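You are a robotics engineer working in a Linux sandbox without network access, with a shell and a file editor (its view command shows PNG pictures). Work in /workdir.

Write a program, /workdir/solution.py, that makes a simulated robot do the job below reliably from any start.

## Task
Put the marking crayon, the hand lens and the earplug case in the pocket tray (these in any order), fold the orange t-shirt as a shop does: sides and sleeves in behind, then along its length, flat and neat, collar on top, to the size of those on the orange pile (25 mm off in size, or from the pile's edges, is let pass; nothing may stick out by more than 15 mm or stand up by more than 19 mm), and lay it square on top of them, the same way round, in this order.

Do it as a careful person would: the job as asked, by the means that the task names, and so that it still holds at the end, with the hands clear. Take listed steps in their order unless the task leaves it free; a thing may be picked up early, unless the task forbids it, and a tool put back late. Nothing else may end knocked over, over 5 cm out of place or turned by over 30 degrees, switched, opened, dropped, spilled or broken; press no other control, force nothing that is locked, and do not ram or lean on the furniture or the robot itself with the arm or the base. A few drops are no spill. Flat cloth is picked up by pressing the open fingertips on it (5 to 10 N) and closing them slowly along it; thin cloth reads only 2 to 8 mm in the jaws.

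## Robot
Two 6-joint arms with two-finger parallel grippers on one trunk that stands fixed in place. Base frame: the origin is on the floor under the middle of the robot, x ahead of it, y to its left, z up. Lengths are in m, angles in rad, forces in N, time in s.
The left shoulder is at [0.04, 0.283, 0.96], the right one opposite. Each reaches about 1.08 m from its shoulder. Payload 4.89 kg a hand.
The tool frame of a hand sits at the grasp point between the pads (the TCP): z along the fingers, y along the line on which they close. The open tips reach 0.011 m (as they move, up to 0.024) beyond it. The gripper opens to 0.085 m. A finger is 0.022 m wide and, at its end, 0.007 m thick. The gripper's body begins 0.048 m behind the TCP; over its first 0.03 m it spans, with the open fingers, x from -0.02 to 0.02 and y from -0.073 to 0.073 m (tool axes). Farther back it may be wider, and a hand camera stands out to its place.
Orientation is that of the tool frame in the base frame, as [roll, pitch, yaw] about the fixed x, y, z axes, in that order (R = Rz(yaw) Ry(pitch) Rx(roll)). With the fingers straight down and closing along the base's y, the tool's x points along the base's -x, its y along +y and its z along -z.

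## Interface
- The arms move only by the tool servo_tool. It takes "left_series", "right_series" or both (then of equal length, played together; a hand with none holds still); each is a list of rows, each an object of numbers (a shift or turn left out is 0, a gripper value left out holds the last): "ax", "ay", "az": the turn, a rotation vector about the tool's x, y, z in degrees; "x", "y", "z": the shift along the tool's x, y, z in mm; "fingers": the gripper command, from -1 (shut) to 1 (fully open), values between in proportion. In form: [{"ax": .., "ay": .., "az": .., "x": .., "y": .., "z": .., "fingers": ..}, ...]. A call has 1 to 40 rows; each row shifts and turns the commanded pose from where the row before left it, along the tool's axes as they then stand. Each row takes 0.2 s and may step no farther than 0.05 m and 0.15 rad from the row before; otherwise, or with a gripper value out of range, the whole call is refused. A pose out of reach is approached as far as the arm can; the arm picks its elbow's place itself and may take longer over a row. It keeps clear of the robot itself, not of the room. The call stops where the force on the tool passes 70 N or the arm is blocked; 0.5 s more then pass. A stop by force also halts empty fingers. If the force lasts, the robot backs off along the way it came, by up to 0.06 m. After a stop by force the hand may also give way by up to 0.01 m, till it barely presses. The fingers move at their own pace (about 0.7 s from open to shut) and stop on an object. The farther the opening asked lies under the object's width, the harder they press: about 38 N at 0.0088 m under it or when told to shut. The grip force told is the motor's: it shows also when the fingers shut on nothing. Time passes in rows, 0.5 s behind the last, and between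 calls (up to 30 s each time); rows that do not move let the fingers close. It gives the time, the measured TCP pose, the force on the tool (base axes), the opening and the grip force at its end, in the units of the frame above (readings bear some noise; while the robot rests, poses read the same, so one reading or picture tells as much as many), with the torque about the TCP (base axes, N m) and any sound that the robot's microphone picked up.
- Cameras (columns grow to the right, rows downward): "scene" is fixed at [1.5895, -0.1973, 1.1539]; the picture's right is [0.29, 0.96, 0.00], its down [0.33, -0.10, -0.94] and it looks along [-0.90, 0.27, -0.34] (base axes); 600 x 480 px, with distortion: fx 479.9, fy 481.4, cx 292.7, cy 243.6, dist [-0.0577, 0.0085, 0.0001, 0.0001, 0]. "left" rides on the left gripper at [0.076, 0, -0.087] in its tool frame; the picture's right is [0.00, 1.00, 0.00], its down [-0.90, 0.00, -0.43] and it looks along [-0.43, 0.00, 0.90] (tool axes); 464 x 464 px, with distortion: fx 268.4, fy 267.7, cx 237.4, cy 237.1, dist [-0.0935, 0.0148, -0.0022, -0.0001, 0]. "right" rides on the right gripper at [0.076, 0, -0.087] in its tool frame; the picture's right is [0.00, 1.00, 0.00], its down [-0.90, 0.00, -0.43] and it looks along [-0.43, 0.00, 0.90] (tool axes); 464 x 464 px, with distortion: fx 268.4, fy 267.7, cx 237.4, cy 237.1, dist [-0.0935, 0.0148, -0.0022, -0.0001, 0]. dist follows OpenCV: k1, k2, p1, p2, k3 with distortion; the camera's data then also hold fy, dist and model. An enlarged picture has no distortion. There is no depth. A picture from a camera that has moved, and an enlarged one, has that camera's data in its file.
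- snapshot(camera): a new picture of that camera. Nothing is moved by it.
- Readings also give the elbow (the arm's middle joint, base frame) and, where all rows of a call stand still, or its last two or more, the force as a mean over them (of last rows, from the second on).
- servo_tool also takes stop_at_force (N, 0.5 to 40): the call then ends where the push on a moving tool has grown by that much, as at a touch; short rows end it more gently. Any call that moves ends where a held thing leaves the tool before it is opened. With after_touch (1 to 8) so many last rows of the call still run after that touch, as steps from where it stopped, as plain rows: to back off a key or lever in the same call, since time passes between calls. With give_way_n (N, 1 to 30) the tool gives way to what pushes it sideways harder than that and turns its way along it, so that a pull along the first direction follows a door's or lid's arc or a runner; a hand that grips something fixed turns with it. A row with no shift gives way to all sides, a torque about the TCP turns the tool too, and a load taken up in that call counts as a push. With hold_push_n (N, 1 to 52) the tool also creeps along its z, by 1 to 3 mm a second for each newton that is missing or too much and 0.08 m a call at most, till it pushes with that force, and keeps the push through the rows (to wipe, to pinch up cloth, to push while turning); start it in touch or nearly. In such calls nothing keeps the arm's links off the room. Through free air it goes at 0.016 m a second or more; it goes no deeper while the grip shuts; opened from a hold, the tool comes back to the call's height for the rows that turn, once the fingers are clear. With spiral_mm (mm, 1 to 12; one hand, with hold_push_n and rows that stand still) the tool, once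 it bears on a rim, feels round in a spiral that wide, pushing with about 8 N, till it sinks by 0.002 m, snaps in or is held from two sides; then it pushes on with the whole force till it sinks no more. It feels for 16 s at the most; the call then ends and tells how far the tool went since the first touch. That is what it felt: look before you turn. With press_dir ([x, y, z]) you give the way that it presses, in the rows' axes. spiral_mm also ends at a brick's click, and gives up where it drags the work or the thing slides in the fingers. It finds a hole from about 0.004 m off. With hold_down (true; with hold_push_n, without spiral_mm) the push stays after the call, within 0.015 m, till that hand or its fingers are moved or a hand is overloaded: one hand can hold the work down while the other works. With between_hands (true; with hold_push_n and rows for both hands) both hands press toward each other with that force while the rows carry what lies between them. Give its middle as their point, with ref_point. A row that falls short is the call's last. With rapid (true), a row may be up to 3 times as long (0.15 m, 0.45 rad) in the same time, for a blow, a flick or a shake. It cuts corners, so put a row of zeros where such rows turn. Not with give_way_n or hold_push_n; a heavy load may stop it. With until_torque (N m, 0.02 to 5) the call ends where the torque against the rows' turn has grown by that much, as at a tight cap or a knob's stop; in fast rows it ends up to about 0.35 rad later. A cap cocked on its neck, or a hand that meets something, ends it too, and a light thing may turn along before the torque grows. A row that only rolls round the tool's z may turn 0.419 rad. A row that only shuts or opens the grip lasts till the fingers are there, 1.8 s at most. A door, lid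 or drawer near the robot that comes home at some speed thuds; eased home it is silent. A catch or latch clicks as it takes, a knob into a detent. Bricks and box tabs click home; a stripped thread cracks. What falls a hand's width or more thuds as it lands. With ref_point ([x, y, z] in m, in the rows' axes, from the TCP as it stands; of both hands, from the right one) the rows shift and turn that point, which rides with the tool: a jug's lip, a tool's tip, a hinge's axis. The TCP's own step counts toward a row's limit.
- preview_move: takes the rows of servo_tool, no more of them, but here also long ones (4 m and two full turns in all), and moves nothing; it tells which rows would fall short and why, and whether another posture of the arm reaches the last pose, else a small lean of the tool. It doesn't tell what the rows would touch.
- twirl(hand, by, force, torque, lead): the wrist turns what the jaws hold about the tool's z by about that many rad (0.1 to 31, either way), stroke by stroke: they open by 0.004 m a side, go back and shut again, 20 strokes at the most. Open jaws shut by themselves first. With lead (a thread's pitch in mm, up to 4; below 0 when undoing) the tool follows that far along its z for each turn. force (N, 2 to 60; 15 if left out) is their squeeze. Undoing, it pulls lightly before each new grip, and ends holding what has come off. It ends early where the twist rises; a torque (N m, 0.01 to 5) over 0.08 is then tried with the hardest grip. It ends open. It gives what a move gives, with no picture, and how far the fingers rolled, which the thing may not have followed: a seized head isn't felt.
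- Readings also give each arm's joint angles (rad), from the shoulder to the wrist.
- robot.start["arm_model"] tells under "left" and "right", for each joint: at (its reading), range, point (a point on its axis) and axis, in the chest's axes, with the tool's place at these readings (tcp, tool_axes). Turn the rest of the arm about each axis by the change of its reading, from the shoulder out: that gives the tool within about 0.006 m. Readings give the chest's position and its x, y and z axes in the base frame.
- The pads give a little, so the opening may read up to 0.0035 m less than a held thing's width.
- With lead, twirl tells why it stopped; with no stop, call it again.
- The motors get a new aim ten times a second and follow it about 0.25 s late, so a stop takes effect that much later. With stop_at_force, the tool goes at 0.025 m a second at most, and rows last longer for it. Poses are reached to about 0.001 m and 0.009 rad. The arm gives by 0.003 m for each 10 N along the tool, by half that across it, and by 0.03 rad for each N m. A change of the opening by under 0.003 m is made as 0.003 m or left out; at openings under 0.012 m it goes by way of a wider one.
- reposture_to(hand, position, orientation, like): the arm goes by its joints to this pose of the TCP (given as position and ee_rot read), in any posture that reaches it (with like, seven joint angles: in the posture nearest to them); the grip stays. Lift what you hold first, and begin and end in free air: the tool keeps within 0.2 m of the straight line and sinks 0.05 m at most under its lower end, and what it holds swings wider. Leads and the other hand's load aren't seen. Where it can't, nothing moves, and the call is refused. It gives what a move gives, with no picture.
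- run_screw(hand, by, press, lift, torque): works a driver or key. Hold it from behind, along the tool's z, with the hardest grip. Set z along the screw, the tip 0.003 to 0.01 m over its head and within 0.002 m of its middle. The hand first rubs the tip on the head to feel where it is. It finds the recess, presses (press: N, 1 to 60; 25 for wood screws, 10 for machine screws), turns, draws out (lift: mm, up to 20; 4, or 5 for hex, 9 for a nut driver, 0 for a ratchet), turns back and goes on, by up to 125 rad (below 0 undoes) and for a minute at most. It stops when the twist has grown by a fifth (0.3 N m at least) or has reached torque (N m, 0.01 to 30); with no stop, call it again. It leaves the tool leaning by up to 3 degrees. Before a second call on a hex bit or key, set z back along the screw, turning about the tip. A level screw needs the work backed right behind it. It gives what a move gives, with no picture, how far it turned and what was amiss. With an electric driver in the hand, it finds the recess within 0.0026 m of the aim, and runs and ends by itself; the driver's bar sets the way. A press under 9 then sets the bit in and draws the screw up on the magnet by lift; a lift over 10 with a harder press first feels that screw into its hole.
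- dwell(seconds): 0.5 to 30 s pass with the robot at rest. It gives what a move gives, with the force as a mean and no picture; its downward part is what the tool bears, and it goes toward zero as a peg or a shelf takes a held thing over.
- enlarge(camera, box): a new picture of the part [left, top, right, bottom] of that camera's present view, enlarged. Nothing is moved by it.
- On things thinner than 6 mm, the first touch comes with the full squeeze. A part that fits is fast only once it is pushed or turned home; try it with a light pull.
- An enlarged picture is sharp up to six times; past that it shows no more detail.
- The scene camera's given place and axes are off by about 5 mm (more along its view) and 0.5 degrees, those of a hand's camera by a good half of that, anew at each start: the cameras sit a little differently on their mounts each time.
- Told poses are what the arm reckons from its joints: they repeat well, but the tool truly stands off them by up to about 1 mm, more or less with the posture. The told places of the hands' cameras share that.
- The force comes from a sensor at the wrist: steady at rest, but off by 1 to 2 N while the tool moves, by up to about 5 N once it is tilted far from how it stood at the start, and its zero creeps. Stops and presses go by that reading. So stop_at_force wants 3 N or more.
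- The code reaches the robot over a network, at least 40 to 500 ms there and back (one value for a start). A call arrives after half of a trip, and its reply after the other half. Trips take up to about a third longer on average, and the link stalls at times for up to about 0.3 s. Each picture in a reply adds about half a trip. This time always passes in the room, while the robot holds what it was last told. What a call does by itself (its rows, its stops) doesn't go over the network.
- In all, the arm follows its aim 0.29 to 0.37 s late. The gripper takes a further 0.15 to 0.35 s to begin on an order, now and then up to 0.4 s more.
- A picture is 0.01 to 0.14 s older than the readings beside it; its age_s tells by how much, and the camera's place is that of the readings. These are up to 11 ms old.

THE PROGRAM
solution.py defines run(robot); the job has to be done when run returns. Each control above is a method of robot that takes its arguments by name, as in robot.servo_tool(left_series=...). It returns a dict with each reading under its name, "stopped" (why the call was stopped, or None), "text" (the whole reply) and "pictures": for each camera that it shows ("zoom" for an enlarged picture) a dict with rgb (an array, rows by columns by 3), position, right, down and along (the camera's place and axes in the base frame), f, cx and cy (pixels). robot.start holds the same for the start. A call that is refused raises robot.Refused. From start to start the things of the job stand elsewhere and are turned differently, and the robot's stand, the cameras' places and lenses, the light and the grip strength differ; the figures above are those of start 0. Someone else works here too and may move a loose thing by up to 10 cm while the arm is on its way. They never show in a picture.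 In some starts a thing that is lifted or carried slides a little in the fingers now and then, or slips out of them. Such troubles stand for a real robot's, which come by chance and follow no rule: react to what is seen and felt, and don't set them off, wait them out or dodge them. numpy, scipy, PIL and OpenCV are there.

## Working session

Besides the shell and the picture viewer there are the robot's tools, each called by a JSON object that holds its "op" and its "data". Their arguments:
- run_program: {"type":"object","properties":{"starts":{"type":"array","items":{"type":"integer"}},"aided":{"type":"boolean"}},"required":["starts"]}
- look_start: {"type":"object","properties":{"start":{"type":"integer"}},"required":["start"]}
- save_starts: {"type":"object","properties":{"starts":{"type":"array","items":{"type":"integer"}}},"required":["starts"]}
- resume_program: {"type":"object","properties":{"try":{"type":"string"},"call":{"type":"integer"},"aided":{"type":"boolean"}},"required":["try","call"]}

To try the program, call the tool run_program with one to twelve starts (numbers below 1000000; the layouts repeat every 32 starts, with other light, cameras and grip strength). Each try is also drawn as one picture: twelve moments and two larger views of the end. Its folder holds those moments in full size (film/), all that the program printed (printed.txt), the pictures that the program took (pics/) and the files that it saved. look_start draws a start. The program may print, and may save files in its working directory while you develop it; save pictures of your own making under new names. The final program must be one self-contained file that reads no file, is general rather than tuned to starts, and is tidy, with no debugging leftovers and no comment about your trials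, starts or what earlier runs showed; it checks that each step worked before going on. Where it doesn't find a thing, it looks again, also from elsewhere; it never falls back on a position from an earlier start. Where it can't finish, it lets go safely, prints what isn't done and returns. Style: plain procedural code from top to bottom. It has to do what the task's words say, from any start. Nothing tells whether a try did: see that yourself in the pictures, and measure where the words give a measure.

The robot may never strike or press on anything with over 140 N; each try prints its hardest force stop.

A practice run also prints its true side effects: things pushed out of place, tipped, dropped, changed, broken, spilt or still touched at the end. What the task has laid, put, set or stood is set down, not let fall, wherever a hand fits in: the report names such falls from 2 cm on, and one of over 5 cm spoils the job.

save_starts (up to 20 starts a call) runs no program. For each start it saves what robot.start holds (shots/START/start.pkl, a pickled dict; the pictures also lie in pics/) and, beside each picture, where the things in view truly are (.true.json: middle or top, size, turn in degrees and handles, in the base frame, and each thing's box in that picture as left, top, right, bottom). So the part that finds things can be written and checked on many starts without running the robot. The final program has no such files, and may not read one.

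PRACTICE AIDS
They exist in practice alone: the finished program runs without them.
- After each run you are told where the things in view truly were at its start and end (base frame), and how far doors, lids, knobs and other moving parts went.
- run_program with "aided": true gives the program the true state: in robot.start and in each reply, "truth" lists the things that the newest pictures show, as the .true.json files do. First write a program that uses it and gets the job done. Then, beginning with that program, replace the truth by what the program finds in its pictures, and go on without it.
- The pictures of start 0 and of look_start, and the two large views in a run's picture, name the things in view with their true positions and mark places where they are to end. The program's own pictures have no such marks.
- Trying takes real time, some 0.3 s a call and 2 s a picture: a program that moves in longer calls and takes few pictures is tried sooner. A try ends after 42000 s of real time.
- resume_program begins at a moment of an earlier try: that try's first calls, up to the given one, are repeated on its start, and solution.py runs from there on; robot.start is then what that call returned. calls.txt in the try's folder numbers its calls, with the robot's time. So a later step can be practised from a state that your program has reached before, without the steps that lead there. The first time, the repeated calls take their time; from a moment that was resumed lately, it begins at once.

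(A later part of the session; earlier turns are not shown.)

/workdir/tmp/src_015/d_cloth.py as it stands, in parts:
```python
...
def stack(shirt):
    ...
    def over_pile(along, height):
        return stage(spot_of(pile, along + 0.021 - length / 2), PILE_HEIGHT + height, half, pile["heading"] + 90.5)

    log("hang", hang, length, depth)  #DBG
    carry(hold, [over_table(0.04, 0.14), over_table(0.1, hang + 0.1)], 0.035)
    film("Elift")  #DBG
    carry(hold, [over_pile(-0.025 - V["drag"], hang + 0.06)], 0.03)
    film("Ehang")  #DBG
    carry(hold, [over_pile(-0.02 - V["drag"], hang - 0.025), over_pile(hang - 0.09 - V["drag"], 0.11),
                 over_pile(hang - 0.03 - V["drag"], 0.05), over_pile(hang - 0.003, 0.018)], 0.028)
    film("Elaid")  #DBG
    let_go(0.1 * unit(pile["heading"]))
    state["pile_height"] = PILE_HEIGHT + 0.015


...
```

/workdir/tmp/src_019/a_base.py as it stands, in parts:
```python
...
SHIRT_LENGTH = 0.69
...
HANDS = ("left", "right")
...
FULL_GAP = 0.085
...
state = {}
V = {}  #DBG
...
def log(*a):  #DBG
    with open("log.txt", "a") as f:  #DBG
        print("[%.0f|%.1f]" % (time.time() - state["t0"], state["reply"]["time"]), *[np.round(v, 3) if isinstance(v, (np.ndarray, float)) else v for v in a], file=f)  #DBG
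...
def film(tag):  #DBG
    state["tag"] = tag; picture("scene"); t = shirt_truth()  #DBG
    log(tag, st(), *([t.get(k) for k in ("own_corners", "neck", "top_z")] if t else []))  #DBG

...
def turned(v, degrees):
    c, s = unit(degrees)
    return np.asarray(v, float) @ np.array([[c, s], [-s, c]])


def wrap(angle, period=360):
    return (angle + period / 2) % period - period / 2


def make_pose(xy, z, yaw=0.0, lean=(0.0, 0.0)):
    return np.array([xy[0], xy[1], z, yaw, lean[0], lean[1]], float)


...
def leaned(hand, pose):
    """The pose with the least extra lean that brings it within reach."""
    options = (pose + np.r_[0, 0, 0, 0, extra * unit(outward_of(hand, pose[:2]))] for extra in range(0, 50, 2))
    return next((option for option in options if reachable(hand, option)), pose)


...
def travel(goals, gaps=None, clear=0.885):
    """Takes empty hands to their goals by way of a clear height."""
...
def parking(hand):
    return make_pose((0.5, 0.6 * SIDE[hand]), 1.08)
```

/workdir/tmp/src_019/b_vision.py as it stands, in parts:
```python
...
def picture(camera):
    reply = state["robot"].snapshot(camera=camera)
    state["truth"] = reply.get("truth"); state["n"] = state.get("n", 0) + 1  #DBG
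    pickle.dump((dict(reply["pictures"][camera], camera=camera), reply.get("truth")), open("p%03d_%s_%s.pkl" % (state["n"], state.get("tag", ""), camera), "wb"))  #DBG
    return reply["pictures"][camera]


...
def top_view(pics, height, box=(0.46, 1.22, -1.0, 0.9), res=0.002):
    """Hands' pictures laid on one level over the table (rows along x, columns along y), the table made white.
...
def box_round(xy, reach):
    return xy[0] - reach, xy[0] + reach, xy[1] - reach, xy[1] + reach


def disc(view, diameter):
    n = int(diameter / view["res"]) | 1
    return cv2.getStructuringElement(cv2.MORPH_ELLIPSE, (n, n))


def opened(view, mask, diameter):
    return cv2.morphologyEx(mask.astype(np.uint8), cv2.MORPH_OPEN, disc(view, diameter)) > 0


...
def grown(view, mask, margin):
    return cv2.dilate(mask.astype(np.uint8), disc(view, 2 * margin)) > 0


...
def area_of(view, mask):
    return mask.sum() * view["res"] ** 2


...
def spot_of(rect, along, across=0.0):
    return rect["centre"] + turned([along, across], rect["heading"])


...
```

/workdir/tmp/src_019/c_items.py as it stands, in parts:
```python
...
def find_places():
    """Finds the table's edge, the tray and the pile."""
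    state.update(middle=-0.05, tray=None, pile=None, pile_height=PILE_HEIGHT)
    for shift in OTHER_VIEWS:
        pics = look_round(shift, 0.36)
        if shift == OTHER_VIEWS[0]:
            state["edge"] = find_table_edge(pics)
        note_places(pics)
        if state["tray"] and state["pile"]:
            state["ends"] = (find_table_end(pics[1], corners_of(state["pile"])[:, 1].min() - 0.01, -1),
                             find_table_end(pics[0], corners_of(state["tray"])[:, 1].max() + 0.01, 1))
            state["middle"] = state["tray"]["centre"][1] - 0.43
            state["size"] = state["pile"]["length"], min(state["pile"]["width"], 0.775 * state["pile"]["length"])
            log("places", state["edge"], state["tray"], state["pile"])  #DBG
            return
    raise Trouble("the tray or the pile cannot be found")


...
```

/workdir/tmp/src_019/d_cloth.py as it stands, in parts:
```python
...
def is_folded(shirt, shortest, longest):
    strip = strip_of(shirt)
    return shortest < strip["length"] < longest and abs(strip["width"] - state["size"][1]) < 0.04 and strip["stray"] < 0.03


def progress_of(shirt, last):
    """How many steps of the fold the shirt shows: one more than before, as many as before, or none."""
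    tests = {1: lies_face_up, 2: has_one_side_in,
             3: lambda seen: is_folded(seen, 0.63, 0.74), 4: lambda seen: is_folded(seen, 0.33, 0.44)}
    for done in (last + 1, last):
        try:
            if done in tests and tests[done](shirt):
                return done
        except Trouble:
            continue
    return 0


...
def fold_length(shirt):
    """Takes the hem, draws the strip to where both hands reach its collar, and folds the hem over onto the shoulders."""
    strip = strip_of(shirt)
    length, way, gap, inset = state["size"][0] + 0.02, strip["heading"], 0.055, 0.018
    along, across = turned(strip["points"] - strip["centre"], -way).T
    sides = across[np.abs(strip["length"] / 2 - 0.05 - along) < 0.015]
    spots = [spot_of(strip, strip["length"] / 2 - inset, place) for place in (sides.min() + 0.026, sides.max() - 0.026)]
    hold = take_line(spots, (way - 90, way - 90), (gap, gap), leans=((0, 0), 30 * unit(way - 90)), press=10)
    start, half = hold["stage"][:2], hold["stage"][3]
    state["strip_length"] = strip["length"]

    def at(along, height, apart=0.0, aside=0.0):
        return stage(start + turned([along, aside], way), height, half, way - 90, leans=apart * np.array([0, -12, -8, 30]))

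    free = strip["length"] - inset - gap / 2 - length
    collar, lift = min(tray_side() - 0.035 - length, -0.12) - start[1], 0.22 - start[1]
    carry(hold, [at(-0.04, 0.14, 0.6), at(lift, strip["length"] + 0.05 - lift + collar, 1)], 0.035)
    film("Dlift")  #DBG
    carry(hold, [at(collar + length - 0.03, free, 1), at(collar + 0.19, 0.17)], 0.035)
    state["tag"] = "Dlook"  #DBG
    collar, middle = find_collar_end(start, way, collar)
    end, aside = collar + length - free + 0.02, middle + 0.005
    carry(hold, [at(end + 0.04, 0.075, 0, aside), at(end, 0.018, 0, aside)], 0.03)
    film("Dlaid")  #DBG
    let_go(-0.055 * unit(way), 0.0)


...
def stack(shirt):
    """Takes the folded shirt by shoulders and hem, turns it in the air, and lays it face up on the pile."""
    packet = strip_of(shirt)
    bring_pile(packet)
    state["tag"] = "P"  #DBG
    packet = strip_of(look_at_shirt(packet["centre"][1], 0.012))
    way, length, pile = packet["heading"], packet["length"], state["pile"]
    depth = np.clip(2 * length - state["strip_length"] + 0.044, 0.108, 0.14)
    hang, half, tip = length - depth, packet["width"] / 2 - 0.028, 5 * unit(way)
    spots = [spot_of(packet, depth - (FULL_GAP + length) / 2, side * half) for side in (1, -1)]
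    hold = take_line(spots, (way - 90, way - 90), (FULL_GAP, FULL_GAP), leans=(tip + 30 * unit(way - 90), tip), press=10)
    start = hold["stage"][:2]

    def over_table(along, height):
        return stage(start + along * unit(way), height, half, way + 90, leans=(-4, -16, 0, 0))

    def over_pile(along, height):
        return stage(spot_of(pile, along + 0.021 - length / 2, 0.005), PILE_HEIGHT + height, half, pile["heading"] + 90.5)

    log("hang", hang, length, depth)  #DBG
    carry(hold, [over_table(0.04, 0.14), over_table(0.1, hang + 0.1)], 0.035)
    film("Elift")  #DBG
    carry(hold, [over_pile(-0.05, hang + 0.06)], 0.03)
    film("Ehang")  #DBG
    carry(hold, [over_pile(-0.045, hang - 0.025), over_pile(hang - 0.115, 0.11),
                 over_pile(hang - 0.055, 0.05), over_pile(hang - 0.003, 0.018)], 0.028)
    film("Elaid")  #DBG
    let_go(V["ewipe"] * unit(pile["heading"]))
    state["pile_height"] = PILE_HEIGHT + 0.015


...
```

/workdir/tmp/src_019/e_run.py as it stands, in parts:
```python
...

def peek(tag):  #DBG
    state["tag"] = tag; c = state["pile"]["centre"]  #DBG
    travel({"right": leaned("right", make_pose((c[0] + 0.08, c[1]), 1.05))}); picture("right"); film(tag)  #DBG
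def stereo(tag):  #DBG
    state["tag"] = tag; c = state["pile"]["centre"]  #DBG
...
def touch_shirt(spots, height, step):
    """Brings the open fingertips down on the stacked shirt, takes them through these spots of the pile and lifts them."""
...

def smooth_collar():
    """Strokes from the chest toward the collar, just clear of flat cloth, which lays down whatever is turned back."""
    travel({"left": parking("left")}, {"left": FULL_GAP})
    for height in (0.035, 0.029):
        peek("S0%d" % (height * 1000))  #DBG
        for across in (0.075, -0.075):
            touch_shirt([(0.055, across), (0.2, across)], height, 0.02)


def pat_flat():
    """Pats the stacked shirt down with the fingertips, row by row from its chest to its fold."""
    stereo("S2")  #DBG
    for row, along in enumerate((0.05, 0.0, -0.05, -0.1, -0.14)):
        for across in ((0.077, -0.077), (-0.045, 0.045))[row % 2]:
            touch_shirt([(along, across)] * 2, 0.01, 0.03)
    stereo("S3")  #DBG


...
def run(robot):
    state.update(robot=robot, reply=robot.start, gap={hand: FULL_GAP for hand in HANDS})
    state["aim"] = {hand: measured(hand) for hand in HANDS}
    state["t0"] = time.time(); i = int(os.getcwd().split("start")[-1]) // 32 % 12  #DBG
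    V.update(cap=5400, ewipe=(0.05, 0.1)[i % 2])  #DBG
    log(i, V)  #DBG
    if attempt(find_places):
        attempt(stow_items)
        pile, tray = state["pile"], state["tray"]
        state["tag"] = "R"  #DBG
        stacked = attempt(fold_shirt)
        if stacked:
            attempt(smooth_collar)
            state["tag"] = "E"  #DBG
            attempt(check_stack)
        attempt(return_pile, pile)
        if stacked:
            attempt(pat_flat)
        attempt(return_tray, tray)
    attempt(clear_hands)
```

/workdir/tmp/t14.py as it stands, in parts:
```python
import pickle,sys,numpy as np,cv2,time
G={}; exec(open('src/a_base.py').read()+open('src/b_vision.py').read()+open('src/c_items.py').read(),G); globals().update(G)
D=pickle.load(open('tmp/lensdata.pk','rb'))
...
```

```bash
cd /workdir && python3 - <<'EOF'
import re
def sub(f,a,b):
    t=open(f).read(); assert t.count(a)==1,(f,a,t.count(a)); open(f,'w').write(t.replace(a,b))
sub('src/c_items.py','''state["size"] = state["pile"]["length"], min(state["pile"]["width"], 0.775 * state["pile"]["length"])''',
 '''length, width = state["pile"]["length"], state["pile"]["width"]
            state["size"] = length + 0.01, min(width, 0.775 * length) + 0.006''')
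sub('src/d_cloth.py','state["size"][0] + 0.02, strip["heading"]','state["size"][0] + 0.021, strip["heading"]')
sub('src/d_cloth.py','is_folded(seen, 0.33, 0.44)','is_folded(seen, 0.34, 0.45)')
sub('src/d_cloth.py','np.clip(2 * length - state["strip_length"] + 0.044, 0.108, 0.14)','np.clip(2 * length - (state["strip_length"] + SHIRT_LENGTH) / 2 + 0.05, 0.125, 0.17)')
sub('src/d_cloth.py','along + 0.021 - length / 2, 0.005)','along + 0.021 - length / 2)')
sub('src/d_cloth.py','V["ewipe"] * unit','0.1 * unit')
sub('src/e_run.py','''    V.update(cap=5400, ewipe=(0.05, 0.1)[i % 2])  #DBG''','''    V.update(cap=5400)  #DBG''')
sub('src/e_run.py','''def smooth_collar():
    """Strokes from the chest toward the collar, just clear of flat cloth, which lays down whatever is turned back."""
    travel({"left": parking("left")}, {"left": FULL_GAP})
    for height in (0.035, 0.029):
        peek("S0%d" % (height * 1000))  #DBG
        for across in (0.075, -0.075):
            touch_shirt([(0.055, across), (0.2, across)], height, 0.02)
''','''def find_creases():
    """The sides of the stacked shirt on which the shoulder shows a dark crease, each with where along the pile that begins."""
    pile = state["pile"]
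    travel({"left": parking("left"), "right": leaned("right", make_pose(pile["centre"] + [0.08, 0], 1.05))},
           {hand: FULL_GAP for hand in HANDS})
    view = top_view([picture("right")], state["pile_height"], box_round(spot_of(pile, 0.1), 0.18), 0.0015)
    red = np.log(cv2.GaussianBlur(view["rgb"][..., 0], (0, 0), 1) + 0.02)
    dark = cv2.morphologyEx(red, cv2.MORPH_BLACKHAT, disc(view, 0.03)) > 0.2
    orange = (view["saturation"] > 0.42) & (np.abs(wrap(view["hue"] - 13)) < 23)
    dark &= ~grown(view, opened(view, ~orange, 0.003) | ~view["seen"], 0.007)
    along, across = np.moveaxis(turned(view["xy"] - pile["centre"], -pile["heading"]), -1, 0)
    zones = {side: dark & (along > 0.04) & (along < 0.175) & (np.abs(across * side - 0.0875) < 0.0425) for side in (1, -1)}
    log("creases", [round(area_of(view, zone) * 1e6) for zone in zones.values()]); film(state["tag"])  #DBG
    return {side: np.percentile(along[zone], 5) for side, zone in zones.items() if area_of(view, zone) > 0.00015}


def smooth_collar():
    """Strokes toward the collar, each time a little lower but clear of flat cloth, until nothing there is turned back."""
    for height in (0.054, 0.048, 0.043, 0.039, 0.036, 0.036):
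        state["tag"] = "S0%d" % (height * 1000)  #DBG
        creases = find_creases()
        if not creases:
            return
        for side, begin in creases.items():
            touch_shirt([(np.clip(begin - 0.05, 0.0, 0.11), 0.075 * side), (0.21, 0.075 * side)], height, 0.02)
''')
sub('src/e_run.py','''    for row, along in enumerate((0.05, 0.0, -0.05, -0.1, -0.14)):
        for across in ((0.077, -0.077), (-0.045, 0.045))[row % 2]:''','''    for row, along in enumerate((0.09, 0.04, -0.01, -0.06, -0.11, -0.15)):
        for across in ((-0.045, 0.045), (0.085, -0.085))[row % 2]:''')
sub('src/e_run.py','''def peek(tag):  #DBG
    state["tag"] = tag; c = state["pile"]["centre"]  #DBG
    travel({"right": leaned("right", make_pose((c[0] + 0.08, c[1]), 1.05))}); picture("right"); film(tag)  #DBG
''','')
EOF
python3 dev/build.py a_base b_vision c_items d_cloth e_run && cat dev/fake.py | head -120; python3 dev/judge.py 019 S1; python3 dev/judge.py 019 S3
```

```text
1477 lines
"""offline stand-in: python3 dev/fake.py START...  (runs solution.py in tmp/fake_startN; checks rows, reach, arm clearance)"""
import sys,os,pickle,numpy as np,cv2,shutil,glob
from scipy.spatial.transform import Rotation as Rot
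sys.path.insert(0,'/workdir/dev')
from lib0 import ray
import caps
from heapfit import fit,T
class Refused(Exception): pass
def rect(c,l,w,h):
    a=np.radians(h); R=np.array([[np.cos(a),np.sin(a)],[-np.sin(a),np.cos(a)]])
    return np.array(c)+np.array([[-l,-w],[-l,w],[l,w],[l,-w]])/2@R
HEAP=[(.74,-.255),(.70,-.25),(.63,.02),(.645,.04),(.64,.27),(.775,.27),(.80,.283),(.825,.26),(.82,.22),(.875,.14),(.845,-.08),(.79,-.24)]
OR=(200,95,40)
class Fake:
    Refused=Refused
    def __init__(s,n):
        st=s.start=pickle.load(open(f'/workdir/shots/{n}/start.pkl','rb')); s.t=0; s.n=n; s.calls=0; s.worst=(9,); s.bad=[]; s.low={}
        s.p={h:np.array(st[h+'_position'],float) for h in('left','right')}
        s.R={h:Rot.from_euler('xyz',st[h+'_ee_rot']).as_matrix() for h in s.p}; s.g={h:.085 for h in s.p}; s.held={}
        t=T(n); s.heap=fit(n)[0](HEAP); s.edge=.63 if n in(4,6,17,18,28) else .58; c=t['orange t-shirt']['centre']
        q=t.get('pocket tray',dict(top=(.8,.7),yaw=-90)); s.tray=rect(q['top'][:2],.14,.22,q['yaw'])
        s.e1=q['top'][1]+.2
        s.pile=np.array([{0:.84,6:.96,14:.89}.get(n,c[0]+.06),c[1]-.575]); s.ph=(n*7)%20-10
        s.items={k:[np.array(t[k]['centre'][:2]),t[k]['yaw']+(0 if k=='earplug case' else 90)] for k in('marking crayon','earplug case','hand lens')}
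    def rep(s,**k):
        r=dict(time=s.t,stopped=None,text='',pictures={}); s.calls+=1
        for h in s.p:
            r.update({h+'_position':list(s.p[h]),h+'_ee_rot':list(Rot.from_matrix(s.R[h]).as_euler('xyz')),h+'_wrist_force':[0,-3*caps.SIDE[h],0],h+'_torque':[0,0,0],h+'_finger_gap':max(s.g[h]+(.009 if h in s.held else 0),.005),h+'_grip_force':30})
        r.update(k); return r
    def pose(s,h): return caps.pose_of(s.p[h],s.R[h])
    def servo_tool(s,left_series=None,right_series=None,**o):
        S={h:r for h,r in(('left',left_series),('right',right_series)) if r is not None}; n={len(r) for r in S.values()}
        assert len(n)==1 and 1<=max(n)<=40; k=3 if o.get('rapid') else 1; tag=G['state'].get('tag')
        for i in range(max(n)):
            for h,rows in S.items():
                r=rows[i]; d=np.array([r.get(a,0) for a in'xyz'])/1e3; w=np.radians([r.get('a'+a,0) for a in'xyz'])
                if np.linalg.norm(d)>.05*k or np.linalg.norm(w)>.15*k: raise Refused('row too long %s %s'%(d,w))
                a=s.pose(h); step=s.R[h]@d; s.p[h]=s.p[h]+step; s.R[h]=s.R[h]@Rot.from_rotvec(w).as_matrix(); b=s.pose(h)
                if not caps.reachable(h,b,-0.004): s.bad.append((tag,h,np.round(b,2).tolist()))
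                tip=b[:2]+.02*s.R[h][:2,2]
                if h in s.held: it=s.items[s.held[h]]; it[0]=b[:2]+caps.turned(it[0]-a[:2],b[3]-a[3]); it[1]+=b[3]-a[3]
                elif h=='left' and s.g[h]<.001 and b[2]<.785 and tag in('R','F') and abs(step[2])<.002: s.tray=s.tray+step[:2]*.9
                elif h=='left' and s.g[h]>.08 and b[2]<.785 and tag=='F' and step[1]<0 and tip[1]<np.sort(s.tray[:,1])[2:].mean()+.011: s.tray=s.tray+step[:2]
                elif 'hold_push_n' in o and s.g[h]>.08: s.pile+=step[:2]
                elif 'hold_push_n' in o and s.g[h]<.001:
                    for it in s.items.values():
                        if np.linalg.norm(it[0]-tip)<.03: it[0]=it[0]+step[:2]
                elif s.g[h]>.08 and b[2]<.78 and np.abs(caps.turned(tip-s.pile,-s.ph))[0]<.187 and np.abs(caps.turned(tip-s.pile,-s.ph))[1]<.147: s.pile+=step[:2]
                if 'fingers' in r:
                    assert -1<=r['fingers']<=1; g=(r['fingers']+1)/2*.085
                    if g>s.g[h]: s.held.pop(h,0)
                    elif 0<g<s.g[h]-.015 and b[2]<.775 and tag=='I':
                        for k2,it in s.items.items():
                            if np.linalg.norm(it[0]-tip)<.035: s.held[h]=k2
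                    s.g[h]=g
            c=caps.clearance(s.pose('left'),s.pose('right'))
            if c<s.worst[0]: s.worst=(float(round(c,3)),tag)
            if c<.12: s.low[(tag,s.calls)]=min(s.low.get((tag,s.calls),(9,)),(float(round(c,3)),i,max(n),np.round(s.pose('left'),2).tolist(),np.round(s.pose('right'),2).tolist(),caps.clearance(s.pose('left'),s.pose('right'),True)[1:]))
        s.t+=.2*max(n)+.7
        return s.rep(stopped='as much as was asked') if o.get('stop_at_force')==3 else s.rep()
    def dwell(s,seconds): s.t+=seconds; return s.rep()
    def snapshot(s,camera):
        pic=dict(s.start['pictures'][camera]); s.t+=.3
        if camera!='scene':
            p,R=s.p[camera],s.R[camera]; S=G['state']; tag=S.get('tag','I'); e=s.edge
            pic.update(position=p+R@[.076,0,-.087],right=R@[0,1,0],down=R@[-.903,0,-.43],along=R@[-.43,0,.903])
            im=np.full((464,464,3),150,np.uint8)
            def poly(P,z,col):
                P=np.array(P); P=np.concatenate([np.linspace(a,b,12,endpoint=False) for a,b in zip(P,np.roll(P,-1,0))])
                u,v,_,_=G['project'](pic,np.c_[P,np.full(len(P),z)]); cv2.fillPoly(im,[np.round(np.clip(np.c_[u,v],-3000,3000)*8).astype(np.int32)],col,cv2.LINE_AA,3)
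            poly(rect((e-.1,p[1]),.2,1.1,0),.74,(175,175,175)); poly(rect((.9,s.e1+.2),.8,.4,0),.74,(110,110,110)); poly(rect((.9,s.e1-1.39-.2),.8,.4,0),.74,(110,110,110)); poly(s.tray,.766,(50,85,170)); poly(rect(s.pile,.363,.283,s.ph),.772,OR)
            hem=S.get('hem',.3); y=hem-.345; INK=(70,50,120)
            if tag in('I','H','R',''): poly(s.heap,.75,OR)
            elif tag in('A','Bfree'): poly(rect((e+.27,y),.46,.69,1),.746,OR); poly(rect((e+.275,y-.18),.186,.08,1),.746,INK)
            elif tag=='B':
                f=min(e+.49,1.075)+.015; poly(rect((f-.185,y),.37,.69,0),.746,OR); poly([(f-.36,y-.32),(max(f-.5,e),y-.26),(max(f-.43,e),y-.12),(f-.36,y-.14)],.746,OR)
            elif tag=='C': poly(rect((e+.157,y),.28,.69,-1),.746,OR)
            elif tag=='Dlook': poly(rect((e+.157,min(-.03,s.tray[:,1].min()-.33)),.28,.2,-1),.746,OR)
            elif tag in('D','P'): poly(rect((e+.157,min(.07,s.tray[:,1].min()-.23)),.285,.385,-1),.754,OR)
            elif tag=='E': poly(rect(s.pile-.03*caps.unit(s.ph),.08,.186,s.ph),.79,(90,50,130))
            for k,(c,h) in s.items.items():
                if k=='hand lens': poly(rect(c+.007*caps.unit(h),.04,.023,h),.752,(215,215,215)); poly([c-.018*caps.unit(h)+.012*caps.unit(a) for a in range(0,360,30)],.752,(25,25,25))
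                else: poly(rect(c,*G['ITEMS'][k],h),.752,(220,190,30) if k[0]=='m' else (30,140,60))
            pic['rgb']=im
        return s.rep(pictures={camera:pic})
for n in map(int,sys.argv[1:]):
    d=f'/workdir/tmp/fake_start{n}'; shutil.rmtree(d,ignore_errors=True); os.makedirs(d); os.chdir(d)
    G={}; exec(compile(open('/workdir/solution.py').read(),'solution.py','exec'),G)
    r=Fake(n%32); G['run'](r); L=open('log.txt').read()
    print(n,'sim %.0f s, %d calls, clear'%(r.t,r.calls),r.worst,'unreach',len(r.bad),r.bad[:1],'hem %.2f'%G['state'].get('hem',0),'slides',L.count('slide'),'looks',L.count('] items'),[l[:400] for l in L.splitlines() if 'FAIL' in l or 'TROUBLE' in l or 'Error' in l],''.join(l.split('STEP ')[1][0] for l in L.splitlines() if 'STEP' in l))
    if os.environ.get('V'):
        for k,v in r.low.items(): print('   ',k,v)
    for f in glob.glob('*.pkl'): os.remove(f)
1541 p059_S1_scene meas [-10   2] -0.7 corners [[-182, -116], [-173, 146], [154, -122], [163, 139]] neck [156  30] hem [107  78] top 0.818
1570 p056_S1_scene meas [-14  -1] -0.8 corners [[-177, -130], [-178, 144], [153, -125], [154, 133]] neck [162  12] hem [112  93] top 0.811
1616 p063_S1_scene meas [-13   2] -0.9 corners [[-67, -119], [-87, 139], [236, -91], [245, 77]] neck [225  -2] hem [110  93] top 0.847
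1650 p059_S1_scene meas [-19  -3] -1.1 corners [[-191, -132], [-177, 150], [139, -127], [148, 113]] neck [136  -8] hem [123  55] top 0.819
1668 p060_S1_scene meas [-27   0] -0.1 corners [[-190, -153], [-193, 147], [128, -134], [134, 120]] neck [138  20] hem [118  74] top 0.815
1703 p061_S1_scene meas [-10  -2] -0.8 corners [[-169, -126], [-173, 142], [158, -124], [161, 126]] neck [151  24] hem [96 83] top 0.819
1731 p061_S1_scene meas [-15   8] 0.7 corners [[-156, -130], [-179, 139], [173, -103], [163, 140]] neck [154  30] hem [88 59] top 0.819
1768 p060_S1_scene meas [-13  -2] -0.7 corners [[-185, -114], [-170, 160], [158, -120], [160, 131]] neck [160  -4] hem [109  95] top 0.814
1820 p065_S1_scene meas [-11  -1] -0.2 corners [[-174, -59], [-175, 173], [154, -129], [169, 126]] neck [163  14] hem [ 112 -124] top 0.844
1841 p073_S1_scene meas [-17   3] -0.2 corners [[-68, -143], [-86, 162], [186, -118], [202, 130]] neck [187  18] hem [133  90] top 0.848
1856 p055_S1_scene meas [-14   0] 0.0 corners [[-175, -95], [-165, 147], [162, -125], [159, 127]] neck [132  13] hem [98 75] top 0.819
1902 p054_S1_scene meas [-8 -2] -1.4 corners [[-151, -129], [-154, 143], [195, -118], [171, 136]] neck [155  39] hem [143  50] top 0.824
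1541 p068_S3_scene meas [-142 -106] -3.7 corners [[-178, -123], [-174, 146], [153, -121], [162, 139]] neck [156  31] hem [105  77] top 0.813
1570 p065_S3_scene meas [-117  151] -2.8 corners [[-177, -130], [-179, 142], [152, -127], [151, 134]] neck [161  11] hem [112  93] top 0.808
1616 p073_S3_scene meas [-199  251] -3.9 corners [[-81, -117], [-82, 147], [231, -86], [211, 108]] neck [212   1] hem [110  94] top 0.845
1650 p068_S3_scene meas [-138  317] -0.1 corners [[-189, -134], [-180, 149], [138, -128], [145, 116]] neck [135  -4] hem [122  55] top 0.814
1668 p075_S3_scene meas [-125  333] -4.1 corners [[-195, -150], [-192, 150], [125, -135], [135, 119]] neck [138  18] hem [119  74] top 0.812
1703 p070_S3_scene meas [-123  318] -2.8 corners [[-173, -125], [-174, 140], [158, -125], [162, 126]] neck [152  25] hem [96 83] top 0.812
1731 p070_S3_scene meas [-176  271] -0.3 corners [[-161, -129], [-179, 138], [171, -107], [164, 140]] neck [155  28] hem [89 57] top 0.812
1768 p069_S3_scene meas [-147  389] -2.7 corners [[-187, -115], [-168, 157], [158, -121], [158, 133]] neck [160  -4] hem [109  95] top 0.809
1820 p074_S3_scene meas [-92 331] -3.2 corners [[-176, -63], [-192, 202], [155, -129], [170, 127]] neck [164  14] hem [ 111 -133] top 0.821
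1841 p083_S3_scene meas [-147  307] -4.2 corners [[-74, -139], [-88, 162], [184, -120], [194, 135]] neck [187  17] hem [134  88] top 0.84
1856 p064_S3_scene meas [-117  186] -3.0 corners [[-179, -91], [-167, 149], [161, -127], [161, 127]] neck [131  13] hem [98 76] top 0.814
1902 p063_S3_scene meas [-215  102] 0.6 corners [[-152, -127], [-155, 143], [194, -118], [172, 138]] neck [155  41] hem [143  49] top 0.812
```

```bash
cd /workdir && nproc && (python3 dev/fake.py 0 4 & python3 dev/fake.py 6 14 & python3 dev/fake.py 17 28 & python3 dev/fake.py 9 21; wait) 2>&1 | cut -c1-400; grep -h creases tmp/fake_start0/log.txt
```

```text
2
6 sim 411 s, 298 calls, clear (0.059, 'D') unreach 0 [] hem 0.26 slides 0 looks 6 [] 01234
14 sim 286 s, 208 calls, clear (0.049, 'D') unreach 0 [] hem 0.36 slides 0 looks 3 [] 01234
9 sim 417 s, 302 calls, clear (0.064, 'D') unreach 0 [] hem 0.30 slides 0 looks 6 [] 01234
21 sim 357 s, 260 calls, clear (0.087, 'D') unreach 0 [] hem 0.21 slides 0 looks 6 [] 01234
0 sim 397 s, 286 calls, clear (0.06, 'D') unreach 0 [] hem 0.32 slides 0 looks 5 [] 01234
4 sim 359 s, 260 calls, clear (0.074, 'D') unreach 0 [] hem 0.21 slides 0 looks 6 [] 01234
17 sim 372 s, 271 calls, clear (0.074, 'D') unreach 0 [] hem 0.21 slides 1 looks 7 [] 01234
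28 sim 365 s, 263 calls, clear (0.076, 'D') unreach 0 [] hem 0.20 slides 0 looks 6 [] 01234
[31|255.0] creases [0, 0]
```

```bash
cd /workdir && rm -rf tmp/src_021 && cp -r src tmp/src_021 && df -h /workdir | tail -1 && du -sh runs
```

```text
/dev/vda        252G  7.7G   74G  10% /
4.9G	runs
```

{"op": "run_program", "data": {"starts": [1921,1958,1993,2026,2059,2092,2125,2159,2195,2228,2261,2294], "aided": true}}

```text
start 1921: the program ran to its end; ended at 556 s after 300 calls; force stops 0; side effects: none; picture: runs/021_start1921/film.png
truly, at the start (base frame, m): marking crayon middle [0.757, -0.277, 0.748], turned -32.0 degrees; pocket tray top [0.79, 0.437, 0.744], turned -81.0 degrees; hand lens middle [1.082, -0.188, 0.749], turned 72.0 degrees; earplug case middle [0.914, -0.211, 0.75], turned -118.0 degrees; orange t-shirt middle [0.785, 0.069, 0.758], its own corners (two of the hem, then the upper outer ends) [[0.843, 0.326, 0.742], [0.857, 0.26, 0.742], [0.891, 0.182, 0.773], [0.712, 0.074, 0.768]], the middle of its top edge [0.815, -0.082, 0.755], 28% lying open; pocket tray middle [0.79, 0.437, 0.755], turned -81.0 degrees; folded orange t-shirt middle [0.911, -0.517, 0.769], turned -95.0 degrees; folded orange t-shirt middle [0.916, -0.52, 0.749], turned -98.0 degrees
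truly, at the end (base frame, m): marking crayon middle [0.724, 0.434, 0.752], turned -171.0 degrees; pocket tray top [0.787, 0.441, 0.744], turned -82.0 degrees; hand lens middle [0.846, 0.448, 0.753], turned 9.0 degrees; earplug case middle [0.786, 0.442, 0.754], turned 98.0 degrees; orange t-shirt middle [0.885, -0.512, 0.791], its own corners (two of the hem, then the upper outer ends) [[1.006, -0.445, 0.789], [0.972, -0.574, 0.797], [0.97, -0.482, 0.798], [0.96, -0.537, 0.788]], the middle of its top edge [1.04, -0.533, 0.798], 29% lying open

start 1958: the program ran to its end; ended at 521 s after 288 calls; force stops 0; side effects: none; picture: runs/021_start1958/film.png
truly, at the start (base frame, m): marking crayon middle [0.717, -0.329, 0.748], turned -66.0 degrees; pocket tray top [0.825, 0.387, 0.744], turned -93.0 degrees; hand lens middle [0.95, -0.302, 0.749], turned -18.0 degrees; earplug case middle [0.82, -0.342, 0.75], turned 119.0 degrees; orange t-shirt middle [0.878, 0.02, 0.758], its own corners (two of the hem, then the upper outer ends) [[0.917, 0.281, 0.742], [0.936, 0.216, 0.742], [0.976, 0.14, 0.773], [0.804, 0.019, 0.768]], the middle of its top edge [0.919, -0.129, 0.755], 28% lying open; pocket tray middle [0.825, 0.387, 0.755], turned -93.0 degrees
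truly, at the end (base frame, m): marking crayon middle [0.764, 0.391, 0.752], turned -4.0 degrees; pocket tray top [0.825, 0.387, 0.744], turned -93.0 degrees; hand lens middle [0.889, 0.383, 0.753], turned -3.0 degrees; earplug case middle [0.825, 0.389, 0.754], turned -93.0 degrees; orange t-shirt middle [0.928, -0.571, 0.79], its own corners (two of the hem, then the upper outer ends) [[1.053, -0.525, 0.789], [1.048, -0.632, 0.788], [0.983, -0.533, 0.796], [1.038, -0.519, 0.796]], the middle of its top edge [1.078, -0.581, 0.781], 28% lying open

start 1993: the program ran to its end; ended at 527 s after 296 calls; force stops 0; side effects: none; picture: runs/021_start1993/film.png
truly, at the start (base frame, m): marking crayon middle [0.687, -0.305, 0.748], turned -49.0 degrees; pocket tray top [0.8, 0.397, 0.744], turned -66.0 degrees; hand lens middle [0.93, -0.277, 0.749], turned 66.0 degrees; earplug case middle [0.879, -0.339, 0.75], turned 4.0 degrees; orange t-shirt middle [0.796, 0.012, 0.758], its own corners (two of the hem, then the upper outer ends) [[0.853, 0.27, 0.742], [0.867, 0.204, 0.742], [0.902, 0.126, 0.773], [0.723, 0.017, 0.768]], the middle of its top edge [0.827, -0.139, 0.755], 28% lying open
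truly, at the end (base frame, m): marking crayon middle [0.739, 0.368, 0.752], turned -156.0 degrees; pocket tray top [0.797, 0.4, 0.744], turned -67.0 degrees; hand lens middle [0.849, 0.421, 0.753], turned 21.0 degrees; earplug case middle [0.793, 0.398, 0.754], turned -66.0 degrees; orange t-shirt middle [0.84, -0.586, 0.794], its own corners (two of the hem, then the upper outer ends) [[0.71, -0.64, 0.792], [0.909, -0.668, 0.78], [0.904, -0.552, 0.78], [0.857, -0.537, 0.78]], the middle of its top edge [1.05, -0.576, 0.781], 28% lying open

start 2026: the program ran to its end; ended at 493 s after 277 calls; force stops 0; side effects: none; picture: runs/021_start2026/film.png
truly, at the start (base frame, m): marking crayon middle [0.678, -0.254, 0.748], turned -176.0 degrees; pocket tray top [0.889, 0.427, 0.744], turned -73.0 degrees; hand lens middle [0.989, -0.251, 0.749], turned -124.0 degrees; earplug case middle [0.745, -0.267, 0.75], turned 23.0 degrees; orange t-shirt middle [0.811, 0.061, 0.758], its own corners (two of the hem, then the upper outer ends) [[0.868, 0.318, 0.742], [0.882, 0.253, 0.742], [0.917, 0.174, 0.773], [0.738, 0.065, 0.768]], the middle of its top edge [0.842, -0.09, 0.755], 28% lying open; folded orange t-shirt middle [0.823, -0.528, 0.769], turned -87.0 degrees; folded orange t-shirt middle [0.827, -0.522, 0.749], turned -90.0 degrees; pocket tray middle [0.889, 0.427, 0.755], turned -73.0 degrees
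truly, at the end (base frame, m): marking crayon middle [0.828, 0.41, 0.752], turned -164.0 degrees; pocket tray top [0.888, 0.429, 0.744], turned -73.0 degrees; hand lens middle [0.947, 0.444, 0.753], turned -164.0 degrees; earplug case middle [0.888, 0.424, 0.754], turned 106.0 degrees; orange t-shirt middle [0.914, -0.528, 0.796], its own corners (two of the hem, then the upper outer ends) [[0.94, -0.43, 0.794], [0.956, -0.582, 0.795], [0.958, -0.509, 0.782], [0.938, -0.486, 0.788]], the middle of its top edge [1.002, -0.509, 0.742], 19% lying open; folded orange t-shirt middle [0.817, -0.527, 0.769], turned -88.0 degrees
Not done: the shirt does not lie square and face up on the pile

start 2059: the program ran to its end; ended at 372 s after 208 calls; force stops 0; side effects: none; picture: runs/021_start2059/film.png
truly, at the start (base frame, m): marking crayon middle [0.707, -0.424, 0.748], turned -106.0 degrees; pocket tray top [0.742, 0.346, 0.744], turned -69.0 degrees; hand lens middle [0.938, -0.397, 0.749], turned 65.0 degrees; earplug case middle [0.83, -0.426, 0.75], turned -43.0 degrees; orange t-shirt middle [0.741, -0.042, 0.758], its own corners (two of the hem, then the upper outer ends) [[0.804, 0.214, 0.742], [0.816, 0.148, 0.742], [0.849, 0.069, 0.773], [0.668, -0.036, 0.768]], the middle of its top edge [0.768, -0.194, 0.755], 28% lying open; folded orange t-shirt middle [0.807, -0.652, 0.769], turned -89.0 degrees; folded orange t-shirt middle [0.812, -0.647, 0.749], turned -91.0 degrees; pocket tray middle [0.742, 0.346, 0.755], turned -69.0 degrees
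truly, at the end (base frame, m): marking crayon middle [0.681, 0.328, 0.752], turned -160.0 degrees; pocket tray top [0.741, 0.349, 0.744], turned -70.0 degrees; hand lens middle [0.797, 0.37, 0.753], turned 19.0 degrees; earplug case middle [0.738, 0.351, 0.754], turned -71.0 degrees; orange t-shirt middle [0.75, -0.141, 0.746], its own corners (two of the hem, then the upper outer ends) [[0.672, 0.219, 0.767], [0.772, 0.196, 0.747], [0.709, -0.34, 0.747], [0.773, -0.333, 0.755]], the middle of its top edge [0.748, -0.44, 0.742], 53% lying open; folded orange t-shirt middle [0.807, -0.652, 0.769], turned -89.0 degrees; folded orange t-shirt middle [0.812, -0.647, 0.749], turned -91.0 degrees
Not done: the shirt could not be folded

start 2092: the program ran to its end; ended at 408 s after 242 calls; force stops 0; side effects: none; picture: runs/021_start2092/film.png
truly, at the start (base frame, m): marking crayon middle [0.636, -0.243, 0.748], turned -142.0 degrees; pocket tray top [0.781, 0.4, 0.744], turned -68.0 degrees; hand lens middle [0.947, -0.296, 0.749], turned -124.0 degrees; earplug case middle [0.733, -0.328, 0.75], turned 46.0 degrees; orange t-shirt middle [0.772, 0.005, 0.758], its own corners (two of the hem, then the upper outer ends) [[0.825, 0.263, 0.742], [0.839, 0.197, 0.742], [0.876, 0.12, 0.773], [0.698, 0.008, 0.768]], the middle of its top edge [0.805, -0.146, 0.755], 28% lying open; pocket tray middle [0.781, 0.4, 0.755], turned -68.0 degrees
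truly, at the end (base frame, m): marking crayon middle [0.721, 0.379, 0.752], turned -158.0 degrees; pocket tray top [0.779, 0.405, 0.744], turned -68.0 degrees; hand lens middle [0.836, 0.425, 0.753], turned -157.0 degrees; earplug case middle [0.78, 0.404, 0.754], turned 114.0 degrees; orange t-shirt middle [0.828, -0.59, 0.79], its own corners (two of the hem, then the upper outer ends) [[0.957, -0.513, 0.785], [0.952, -0.618, 0.791], [0.886, -0.538, 0.791], [0.882, -0.599, 0.784]], the middle of its top edge [0.998, -0.547, 0.781], 28% lying open

start 2125: the program ran to its end; ended at 496 s after 276 calls; force stops 0; side effects: none; picture: runs/021_start2125/film.png
truly, at the start (base frame, m): marking crayon middle [0.665, -0.256, 0.748], turned -56.0 degrees; pocket tray top [0.819, 0.378, 0.744], turned -101.0 degrees; hand lens middle [1.018, -0.244, 0.749], turned -169.0 degrees; earplug case middle [0.891, -0.265, 0.75], turned 110.0 degrees; orange t-shirt middle [0.767, 0.023, 0.758], its own corners (two of the hem, then the upper outer ends) [[0.817, 0.282, 0.742], [0.833, 0.216, 0.742], [0.87, 0.139, 0.773], [0.693, 0.025, 0.768]], the middle of its top edge [0.802, -0.128, 0.755], 28% lying open; pocket tray middle [0.819, 0.378, 0.755], turned -101.0 degrees
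truly, at the end (base frame, m): marking crayon middle [0.749, 0.389, 0.752], turned -13.0 degrees; pocket tray top [0.814, 0.379, 0.744], turned -103.0 degrees; hand lens middle [0.869, 0.362, 0.753], turned -14.0 degrees; earplug case middle [0.81, 0.376, 0.754], turned -102.0 degrees; orange t-shirt middle [0.9, -0.543, 0.79], its own corners (two of the hem, then the upper outer ends) [[1.027, -0.464, 0.782], [1.004, -0.596, 0.791], [0.977, -0.489, 0.794], [0.97, -0.562, 0.784]], the middle of its top edge [1.071, -0.508, 0.783], 29% lying open

start 2159: the program ran to its end; ended at 424 s after 249 calls; force stops 0; side effects: none; picture: runs/021_start2159/film.png
truly, at the start (base frame, m): marking crayon middle [0.636, -0.243, 0.748], turned 43.0 degrees; pocket tray top [0.744, 0.357, 0.744], turned -82.0 degrees; hand lens middle [0.922, -0.346, 0.749], turned -81.0 degrees; earplug case middle [0.697, -0.37, 0.75], turned -176.0 degrees; orange t-shirt middle [0.778, 0.021, 0.758], its own corners (two of the hem, then the upper outer ends) [[0.821, 0.282, 0.742], [0.839, 0.217, 0.742], [0.877, 0.14, 0.773], [0.704, 0.022, 0.768]], the middle of its top edge [0.817, -0.128, 0.755], 28% lying open; pocket tray middle [0.744, 0.357, 0.755], turned -82.0 degrees
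truly, at the end (base frame, m): marking crayon middle [0.686, 0.343, 0.752], turned 9.0 degrees; pocket tray top [0.743, 0.357, 0.744], turned -83.0 degrees; hand lens middle [0.807, 0.359, 0.753], turned -175.0 degrees; earplug case middle [0.747, 0.354, 0.754], turned 97.0 degrees; orange t-shirt middle [0.851, -0.587, 0.79], its own corners (two of the hem, then the upper outer ends) [[0.985, -0.541, 0.794], [0.973, -0.632, 0.791], [0.906, -0.54, 0.793], [0.924, -0.599, 0.789]], the middle of its top edge [1.024, -0.563, 0.781], 28% lying open

start 2195: the program ran to its end; ended at 445 s after 261 calls; force stops 0; side effects: none; picture: runs/021_start2195/film.png
truly, at the start (base frame, m): marking crayon middle [0.646, -0.298, 0.748], turned 5.0 degrees; pocket tray top [0.742, 0.306, 0.744], turned -80.0 degrees; hand lens middle [0.932, -0.433, 0.749], turned -17.0 degrees; earplug case middle [0.915, -0.33, 0.75], turned -4.0 degrees; orange t-shirt middle [0.772, -0.095, 0.758], its own corners (two of the hem, then the upper outer ends) [[0.825, 0.163, 0.742], [0.839, 0.097, 0.742], [0.876, 0.02, 0.773], [0.698, -0.092, 0.768]], the middle of its top edge [0.805, -0.246, 0.755], 28% lying open; folded orange t-shirt middle [0.834, -0.659, 0.769], turned -96.0 degrees; folded orange t-shirt middle [0.838, -0.661, 0.749], turned -99.0 degrees; pocket tray middle [0.742, 0.306, 0.755], turned -80.0 degrees
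truly, at the end (base frame, m): marking crayon middle [0.681, 0.3, 0.752], turned 11.0 degrees; pocket tray top [0.741, 0.311, 0.744], turned -80.0 degrees; hand lens middle [0.802, 0.323, 0.753], turned -172.0 degrees; earplug case middle [0.742, 0.313, 0.754], turned -80.0 degrees; orange t-shirt middle [0.815, -0.649, 0.79], its own corners (two of the hem, then the upper outer ends) [[0.941, -0.622, 0.793], [0.925, -0.693, 0.781], [0.888, -0.605, 0.797], [0.874, -0.669, 0.784]], the middle of its top edge [0.978, -0.64, 0.781], 28% lying open

start 2228: the program ran to its end; ended at 562 s after 319 calls; force stops 0; side effects: none; picture: runs/021_start2228/film.png
truly, at the start (base frame, m): marking crayon middle [0.675, -0.274, 0.748], turned -126.0 degrees; pocket tray top [0.804, 0.348, 0.744], turned -89.0 degrees; hand lens middle [0.95, -0.335, 0.749], turned 152.0 degrees; earplug case middle [0.761, -0.33, 0.75], turned -4.0 degrees; orange t-shirt middle [0.822, 0.012, 0.758], its own corners (two of the hem, then the upper outer ends) [[0.862, 0.272, 0.742], [0.88, 0.208, 0.742], [0.92, 0.132, 0.773], [0.748, 0.011, 0.768]], the middle of its top edge [0.863, -0.137, 0.755], 28% lying open; pocket tray middle [0.804, 0.348, 0.755], turned -89.0 degrees
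truly, at the end (base frame, m): marking crayon middle [0.741, 0.348, 0.752], turned -179.0 degrees; pocket tray top [0.803, 0.351, 0.744], turned -90.0 degrees; hand lens middle [0.864, 0.349, 0.753], turned -1.0 degrees; earplug case middle [0.804, 0.349, 0.754], turned -89.0 degrees; orange t-shirt middle [0.781, -0.569, 0.786], its own corners (two of the hem, then the upper outer ends) [[0.875, -0.52, 0.789], [0.855, -0.637, 0.792], [0.883, -0.523, 0.794], [0.876, -0.592, 0.785]], the middle of its top edge [0.934, -0.534, 0.783], 28% lying open

start 2261: the program ran to its end; ended at 535 s after 287 calls; force stops 0; side effects: none; picture: runs/021_start2261/film.png
truly, at the start (base frame, m): marking crayon middle [0.699, -0.433, 0.748], turned -106.0 degrees; pocket tray top [0.718, 0.303, 0.744], turned -91.0 degrees; hand lens middle [0.963, -0.41, 0.749], turned -65.0 degrees; earplug case middle [0.884, -0.333, 0.75], turned -17.0 degrees; orange t-shirt middle [0.708, -0.086, 0.758], its own corners (two of the hem, then the upper outer ends) [[0.763, 0.172, 0.742], [0.778, 0.106, 0.742], [0.813, 0.028, 0.773], [0.635, -0.082, 0.768]], the middle of its top edge [0.74, -0.237, 0.755], 28% lying open; pocket tray middle [0.718, 0.303, 0.755], turned -91.0 degrees
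truly, at the end (base frame, m): marking crayon middle [0.649, 0.302, 0.752], turned -1.0 degrees; pocket tray top [0.718, 0.303, 0.744], turned -91.0 degrees; hand lens middle [0.778, 0.297, 0.753], turned -1.0 degrees; earplug case middle [0.715, 0.3, 0.754], turned -90.0 degrees; orange t-shirt middle [0.893, -0.681, 0.79], its own corners (two of the hem, then the upper outer ends) [[1.024, -0.62, 0.783], [0.98, -0.76, 0.795], [1.0, -0.652, 0.791], [0.959, -0.675, 0.786]], the middle of its top edge [1.06, -0.65, 0.79], 30% lying open

start 2294: the program ran to its end; ended at 489 s after 304 calls; force stops 0; side effects: none; picture: runs/021_start2294/film.png
truly, at the start (base frame, m): marking crayon middle [0.682, -0.239, 0.748], turned 98.0 degrees; pocket tray top [0.714, 0.455, 0.744], turned -89.0 degrees; hand lens middle [0.978, -0.162, 0.749], turned 174.0 degrees; earplug case middle [0.856, -0.241, 0.75], turned 17.0 degrees; orange t-shirt middle [0.807, 0.067, 0.758], its own corners (two of the hem, then the upper outer ends) [[0.873, 0.323, 0.742], [0.885, 0.256, 0.742], [0.917, 0.177, 0.773], [0.734, 0.074, 0.768]], the middle of its top edge [0.833, -0.085, 0.755], 28% lying open; pocket tray middle [0.714, 0.455, 0.755], turned -89.0 degrees; folded orange t-shirt middle [0.834, -0.5, 0.769], turned -97.0 degrees; folded orange t-shirt middle [0.838, -0.5, 0.749], turned -100.0 degrees
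truly, at the end (base frame, m): marking crayon middle [0.65, 0.458, 0.752], turned 2.0 degrees; pocket tray top [0.714, 0.455, 0.744], turned -89.0 degrees; hand lens middle [0.777, 0.467, 0.753], turned 5.0 degrees; earplug case middle [0.715, 0.461, 0.754], turned -88.0 degrees; orange t-shirt middle [0.794, -0.497, 0.79], its own corners (two of the hem, then the upper outer ends) [[0.915, -0.468, 0.79], [0.899, -0.545, 0.795], [0.878, -0.464, 0.795], [0.876, -0.521, 0.784]], the middle of its top edge [0.973, -0.511, 0.781], 29% lying open; pocket tray middle [0.714, 0.455, 0.755], turned -89.0 degrees
```

```bash
cd /workdir; python3 dev/judge.py 021 S1; python3 dev/judge.py 021 S3; for d in runs/021_start*; do echo "$d $(grep -h STEP $d/log.txt | awk '{printf "%s", $3}') $(grep -h creases $d/log.txt | cut -d' ' -f3- | tr '\n' ' ') $(grep -h -e TROUBLE -e FAIL $d/log.txt | cut -c1-80 | tr '\n' ';')"; done
```

```text
1921 p068_S1_scene meas [-15   1] -1.0 corners [[-171, -128], [-172, 152], [160, -130], [169, 110]] neck [134 -10] hem [100  72] top 0.823
1958 p067_S1_scene meas [-18   4] -0.4 corners [[-177, -120], [-186, 141], [156, -124], [143, 135]] neck [129   5] hem [ 99 101] top 0.821
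1993 p066_S1_scene meas [-8 -4] -1.0 corners [[-191, -144], [-150, 121], [138, -139], [140, 137]] neck [157  12] hem [-170   28] top 0.836
2026 p063_S1_scene meas [-15  -3] -0.3 corners [[-48, 72], [88, -154], [201, -130], [227, 123]] neck [191   9] hem [123 141] top 0.87
2092 p055_S1_scene meas [-17   1] -0.6 corners [[-182, -121], [-183, 142], [146, -125], [137, 137]] neck [144  19] hem [107  88] top 0.82
2125 p065_S1_scene meas [-15  -2] -0.4 corners [[-182, -118], [-181, 143], [157, -127], [158, 117]] neck [149  21] hem [110  77] top 0.822
2159 p053_S1_scene meas [-16  -2] -0.4 corners [[-179, -137], [-169, 149], [144, -141], [150, 128]] neck [151   1] hem [116  92] top 0.814
2195 p059_S1_scene meas [-16   2] 0.4 corners [[-171, -138], [-168, 146], [158, -126], [160, 127]] neck [146  26] hem [107  94] top 0.817
2228 p063_S1_scene meas [-67   1] 1.3 corners [[-214, -143], [-223, 140], [113, -119], [103, 122]] neck [78 35] hem [22 -1] top 0.816
2261 p071_S1_scene meas [-16  -2] -0.2 corners [[-177, -141], [-163, 153], [164, -144], [156, 121]] neck [151  19] hem [118  68] top 0.814
2294 p061_S1_scene meas [-24  -2] -1.0 corners [[-193, -151], [-190, 137], [135, -136], [143, 116]] neck [145   1] hem [83 77] top 0.819
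1921 p077_S3_scene meas [-224  119] -2.0 corners [[-170, -133], [-174, 148], [163, -132], [169, 114]] neck [139  -8] hem [99 74] top 0.815
1958 p076_S3_scene meas [-229  204] -1.4 corners [[-178, -119], [-187, 139], [154, -126], [147, 136]] neck [128   7] hem [ 99 101] top 0.815
1993 p075_S3_scene meas [-230  173] -2.0 corners [[-188, -143], [-152, 121], [138, -141], [141, 136]] neck [157  11] hem [-173   28] top 0.83
2026 p074_S3_scene meas [-130  161] -0.3 corners [[-64, 73], [46, -147], [200, -122], [228, 121]] neck [186  12] hem [126 137] top 0.877
2092 p064_S3_scene meas [-120  241] -3.6 corners [[-184, -121], [-184, 142], [147, -122], [137, 140]] neck [144  20] hem [108  89] top 0.814
2125 p074_S3_scene meas [-210  216] -2.4 corners [[-184, -114], [-182, 142], [155, -130], [158, 119]] neck [150  22] hem [110  76] top 0.817
2159 p062_S3_scene meas [-136  247] -2.4 corners [[-184, -135], [-167, 149], [142, -145], [151, 128]] neck [152   1] hem [116  91] top 0.808
2195 p068_S3_scene meas [-160  237] -2.6 corners [[-173, -135], [-168, 147], [158, -127], [161, 128]] neck [147  24] hem [108  97] top 0.812
2228 p078_S3_scene meas [-159  216] -2.7 corners [[-217, -140], [-224, 139], [112, -120], [107, 126]] neck [81 35] hem [23 -1] top 0.809
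2261 p080_S3_scene meas [-219  237] 2.8 corners [[-184, -134], [-167, 150], [164, -146], [154, 129]] neck [152  22] hem [117  68] top 0.809
2294 p076_S3_scene meas [-161  111] 1.0 corners [[-192, -152], [-192, 133], [138, -136], [143, 118]] neck [146   1] hem [83 77] top 0.814
runs/021_start1921 01234 [990, 1199] [947, 1179] [1390, 1177] [918, 0] [0, 0]  
runs/021_start1958 01234 [693, 1152] [1246, 0] [1328, 0] [34, 0]  
runs/021_start1993 01234 [673, 569] [670, 551] [688, 578] [659, 558] [680, 569] [0, 243]  
runs/021_start2026 01234 [1078, 1845] [1163, 1793] [772, 0] [724, 0] [668, 0] [122, 1001]  [11342|400.4] FAIL the shirt does not lie square and face up on the pile l [0.5 ;
runs/021_start2059 000123  [8417|346.5] FAIL the shirt could not be folded l [0.501 0.601 1.08 ] F[0.6, 0.0;
runs/021_start2092 01234 [0, 0]  
runs/021_start2125 01234 [1580, 1436] [999, 7] [958, 4] [234, 7] [236, 7] [232, 9]  
runs/021_start2159 01234 [45, 0]  
runs/021_start2195 01234 [1177, 4] [1174, 4] [1197, 4] [0, 4]  
runs/021_start2228 01234 [1472, 1467] [792, 1476] [688, 1431] [909, 16] [837, 16] [891, 16]  
runs/021_start2261 01234 [1667, 0] [803, 0] [1188, 0] [27, 0]  
runs/021_start2294 01234 [32, 0]  
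```

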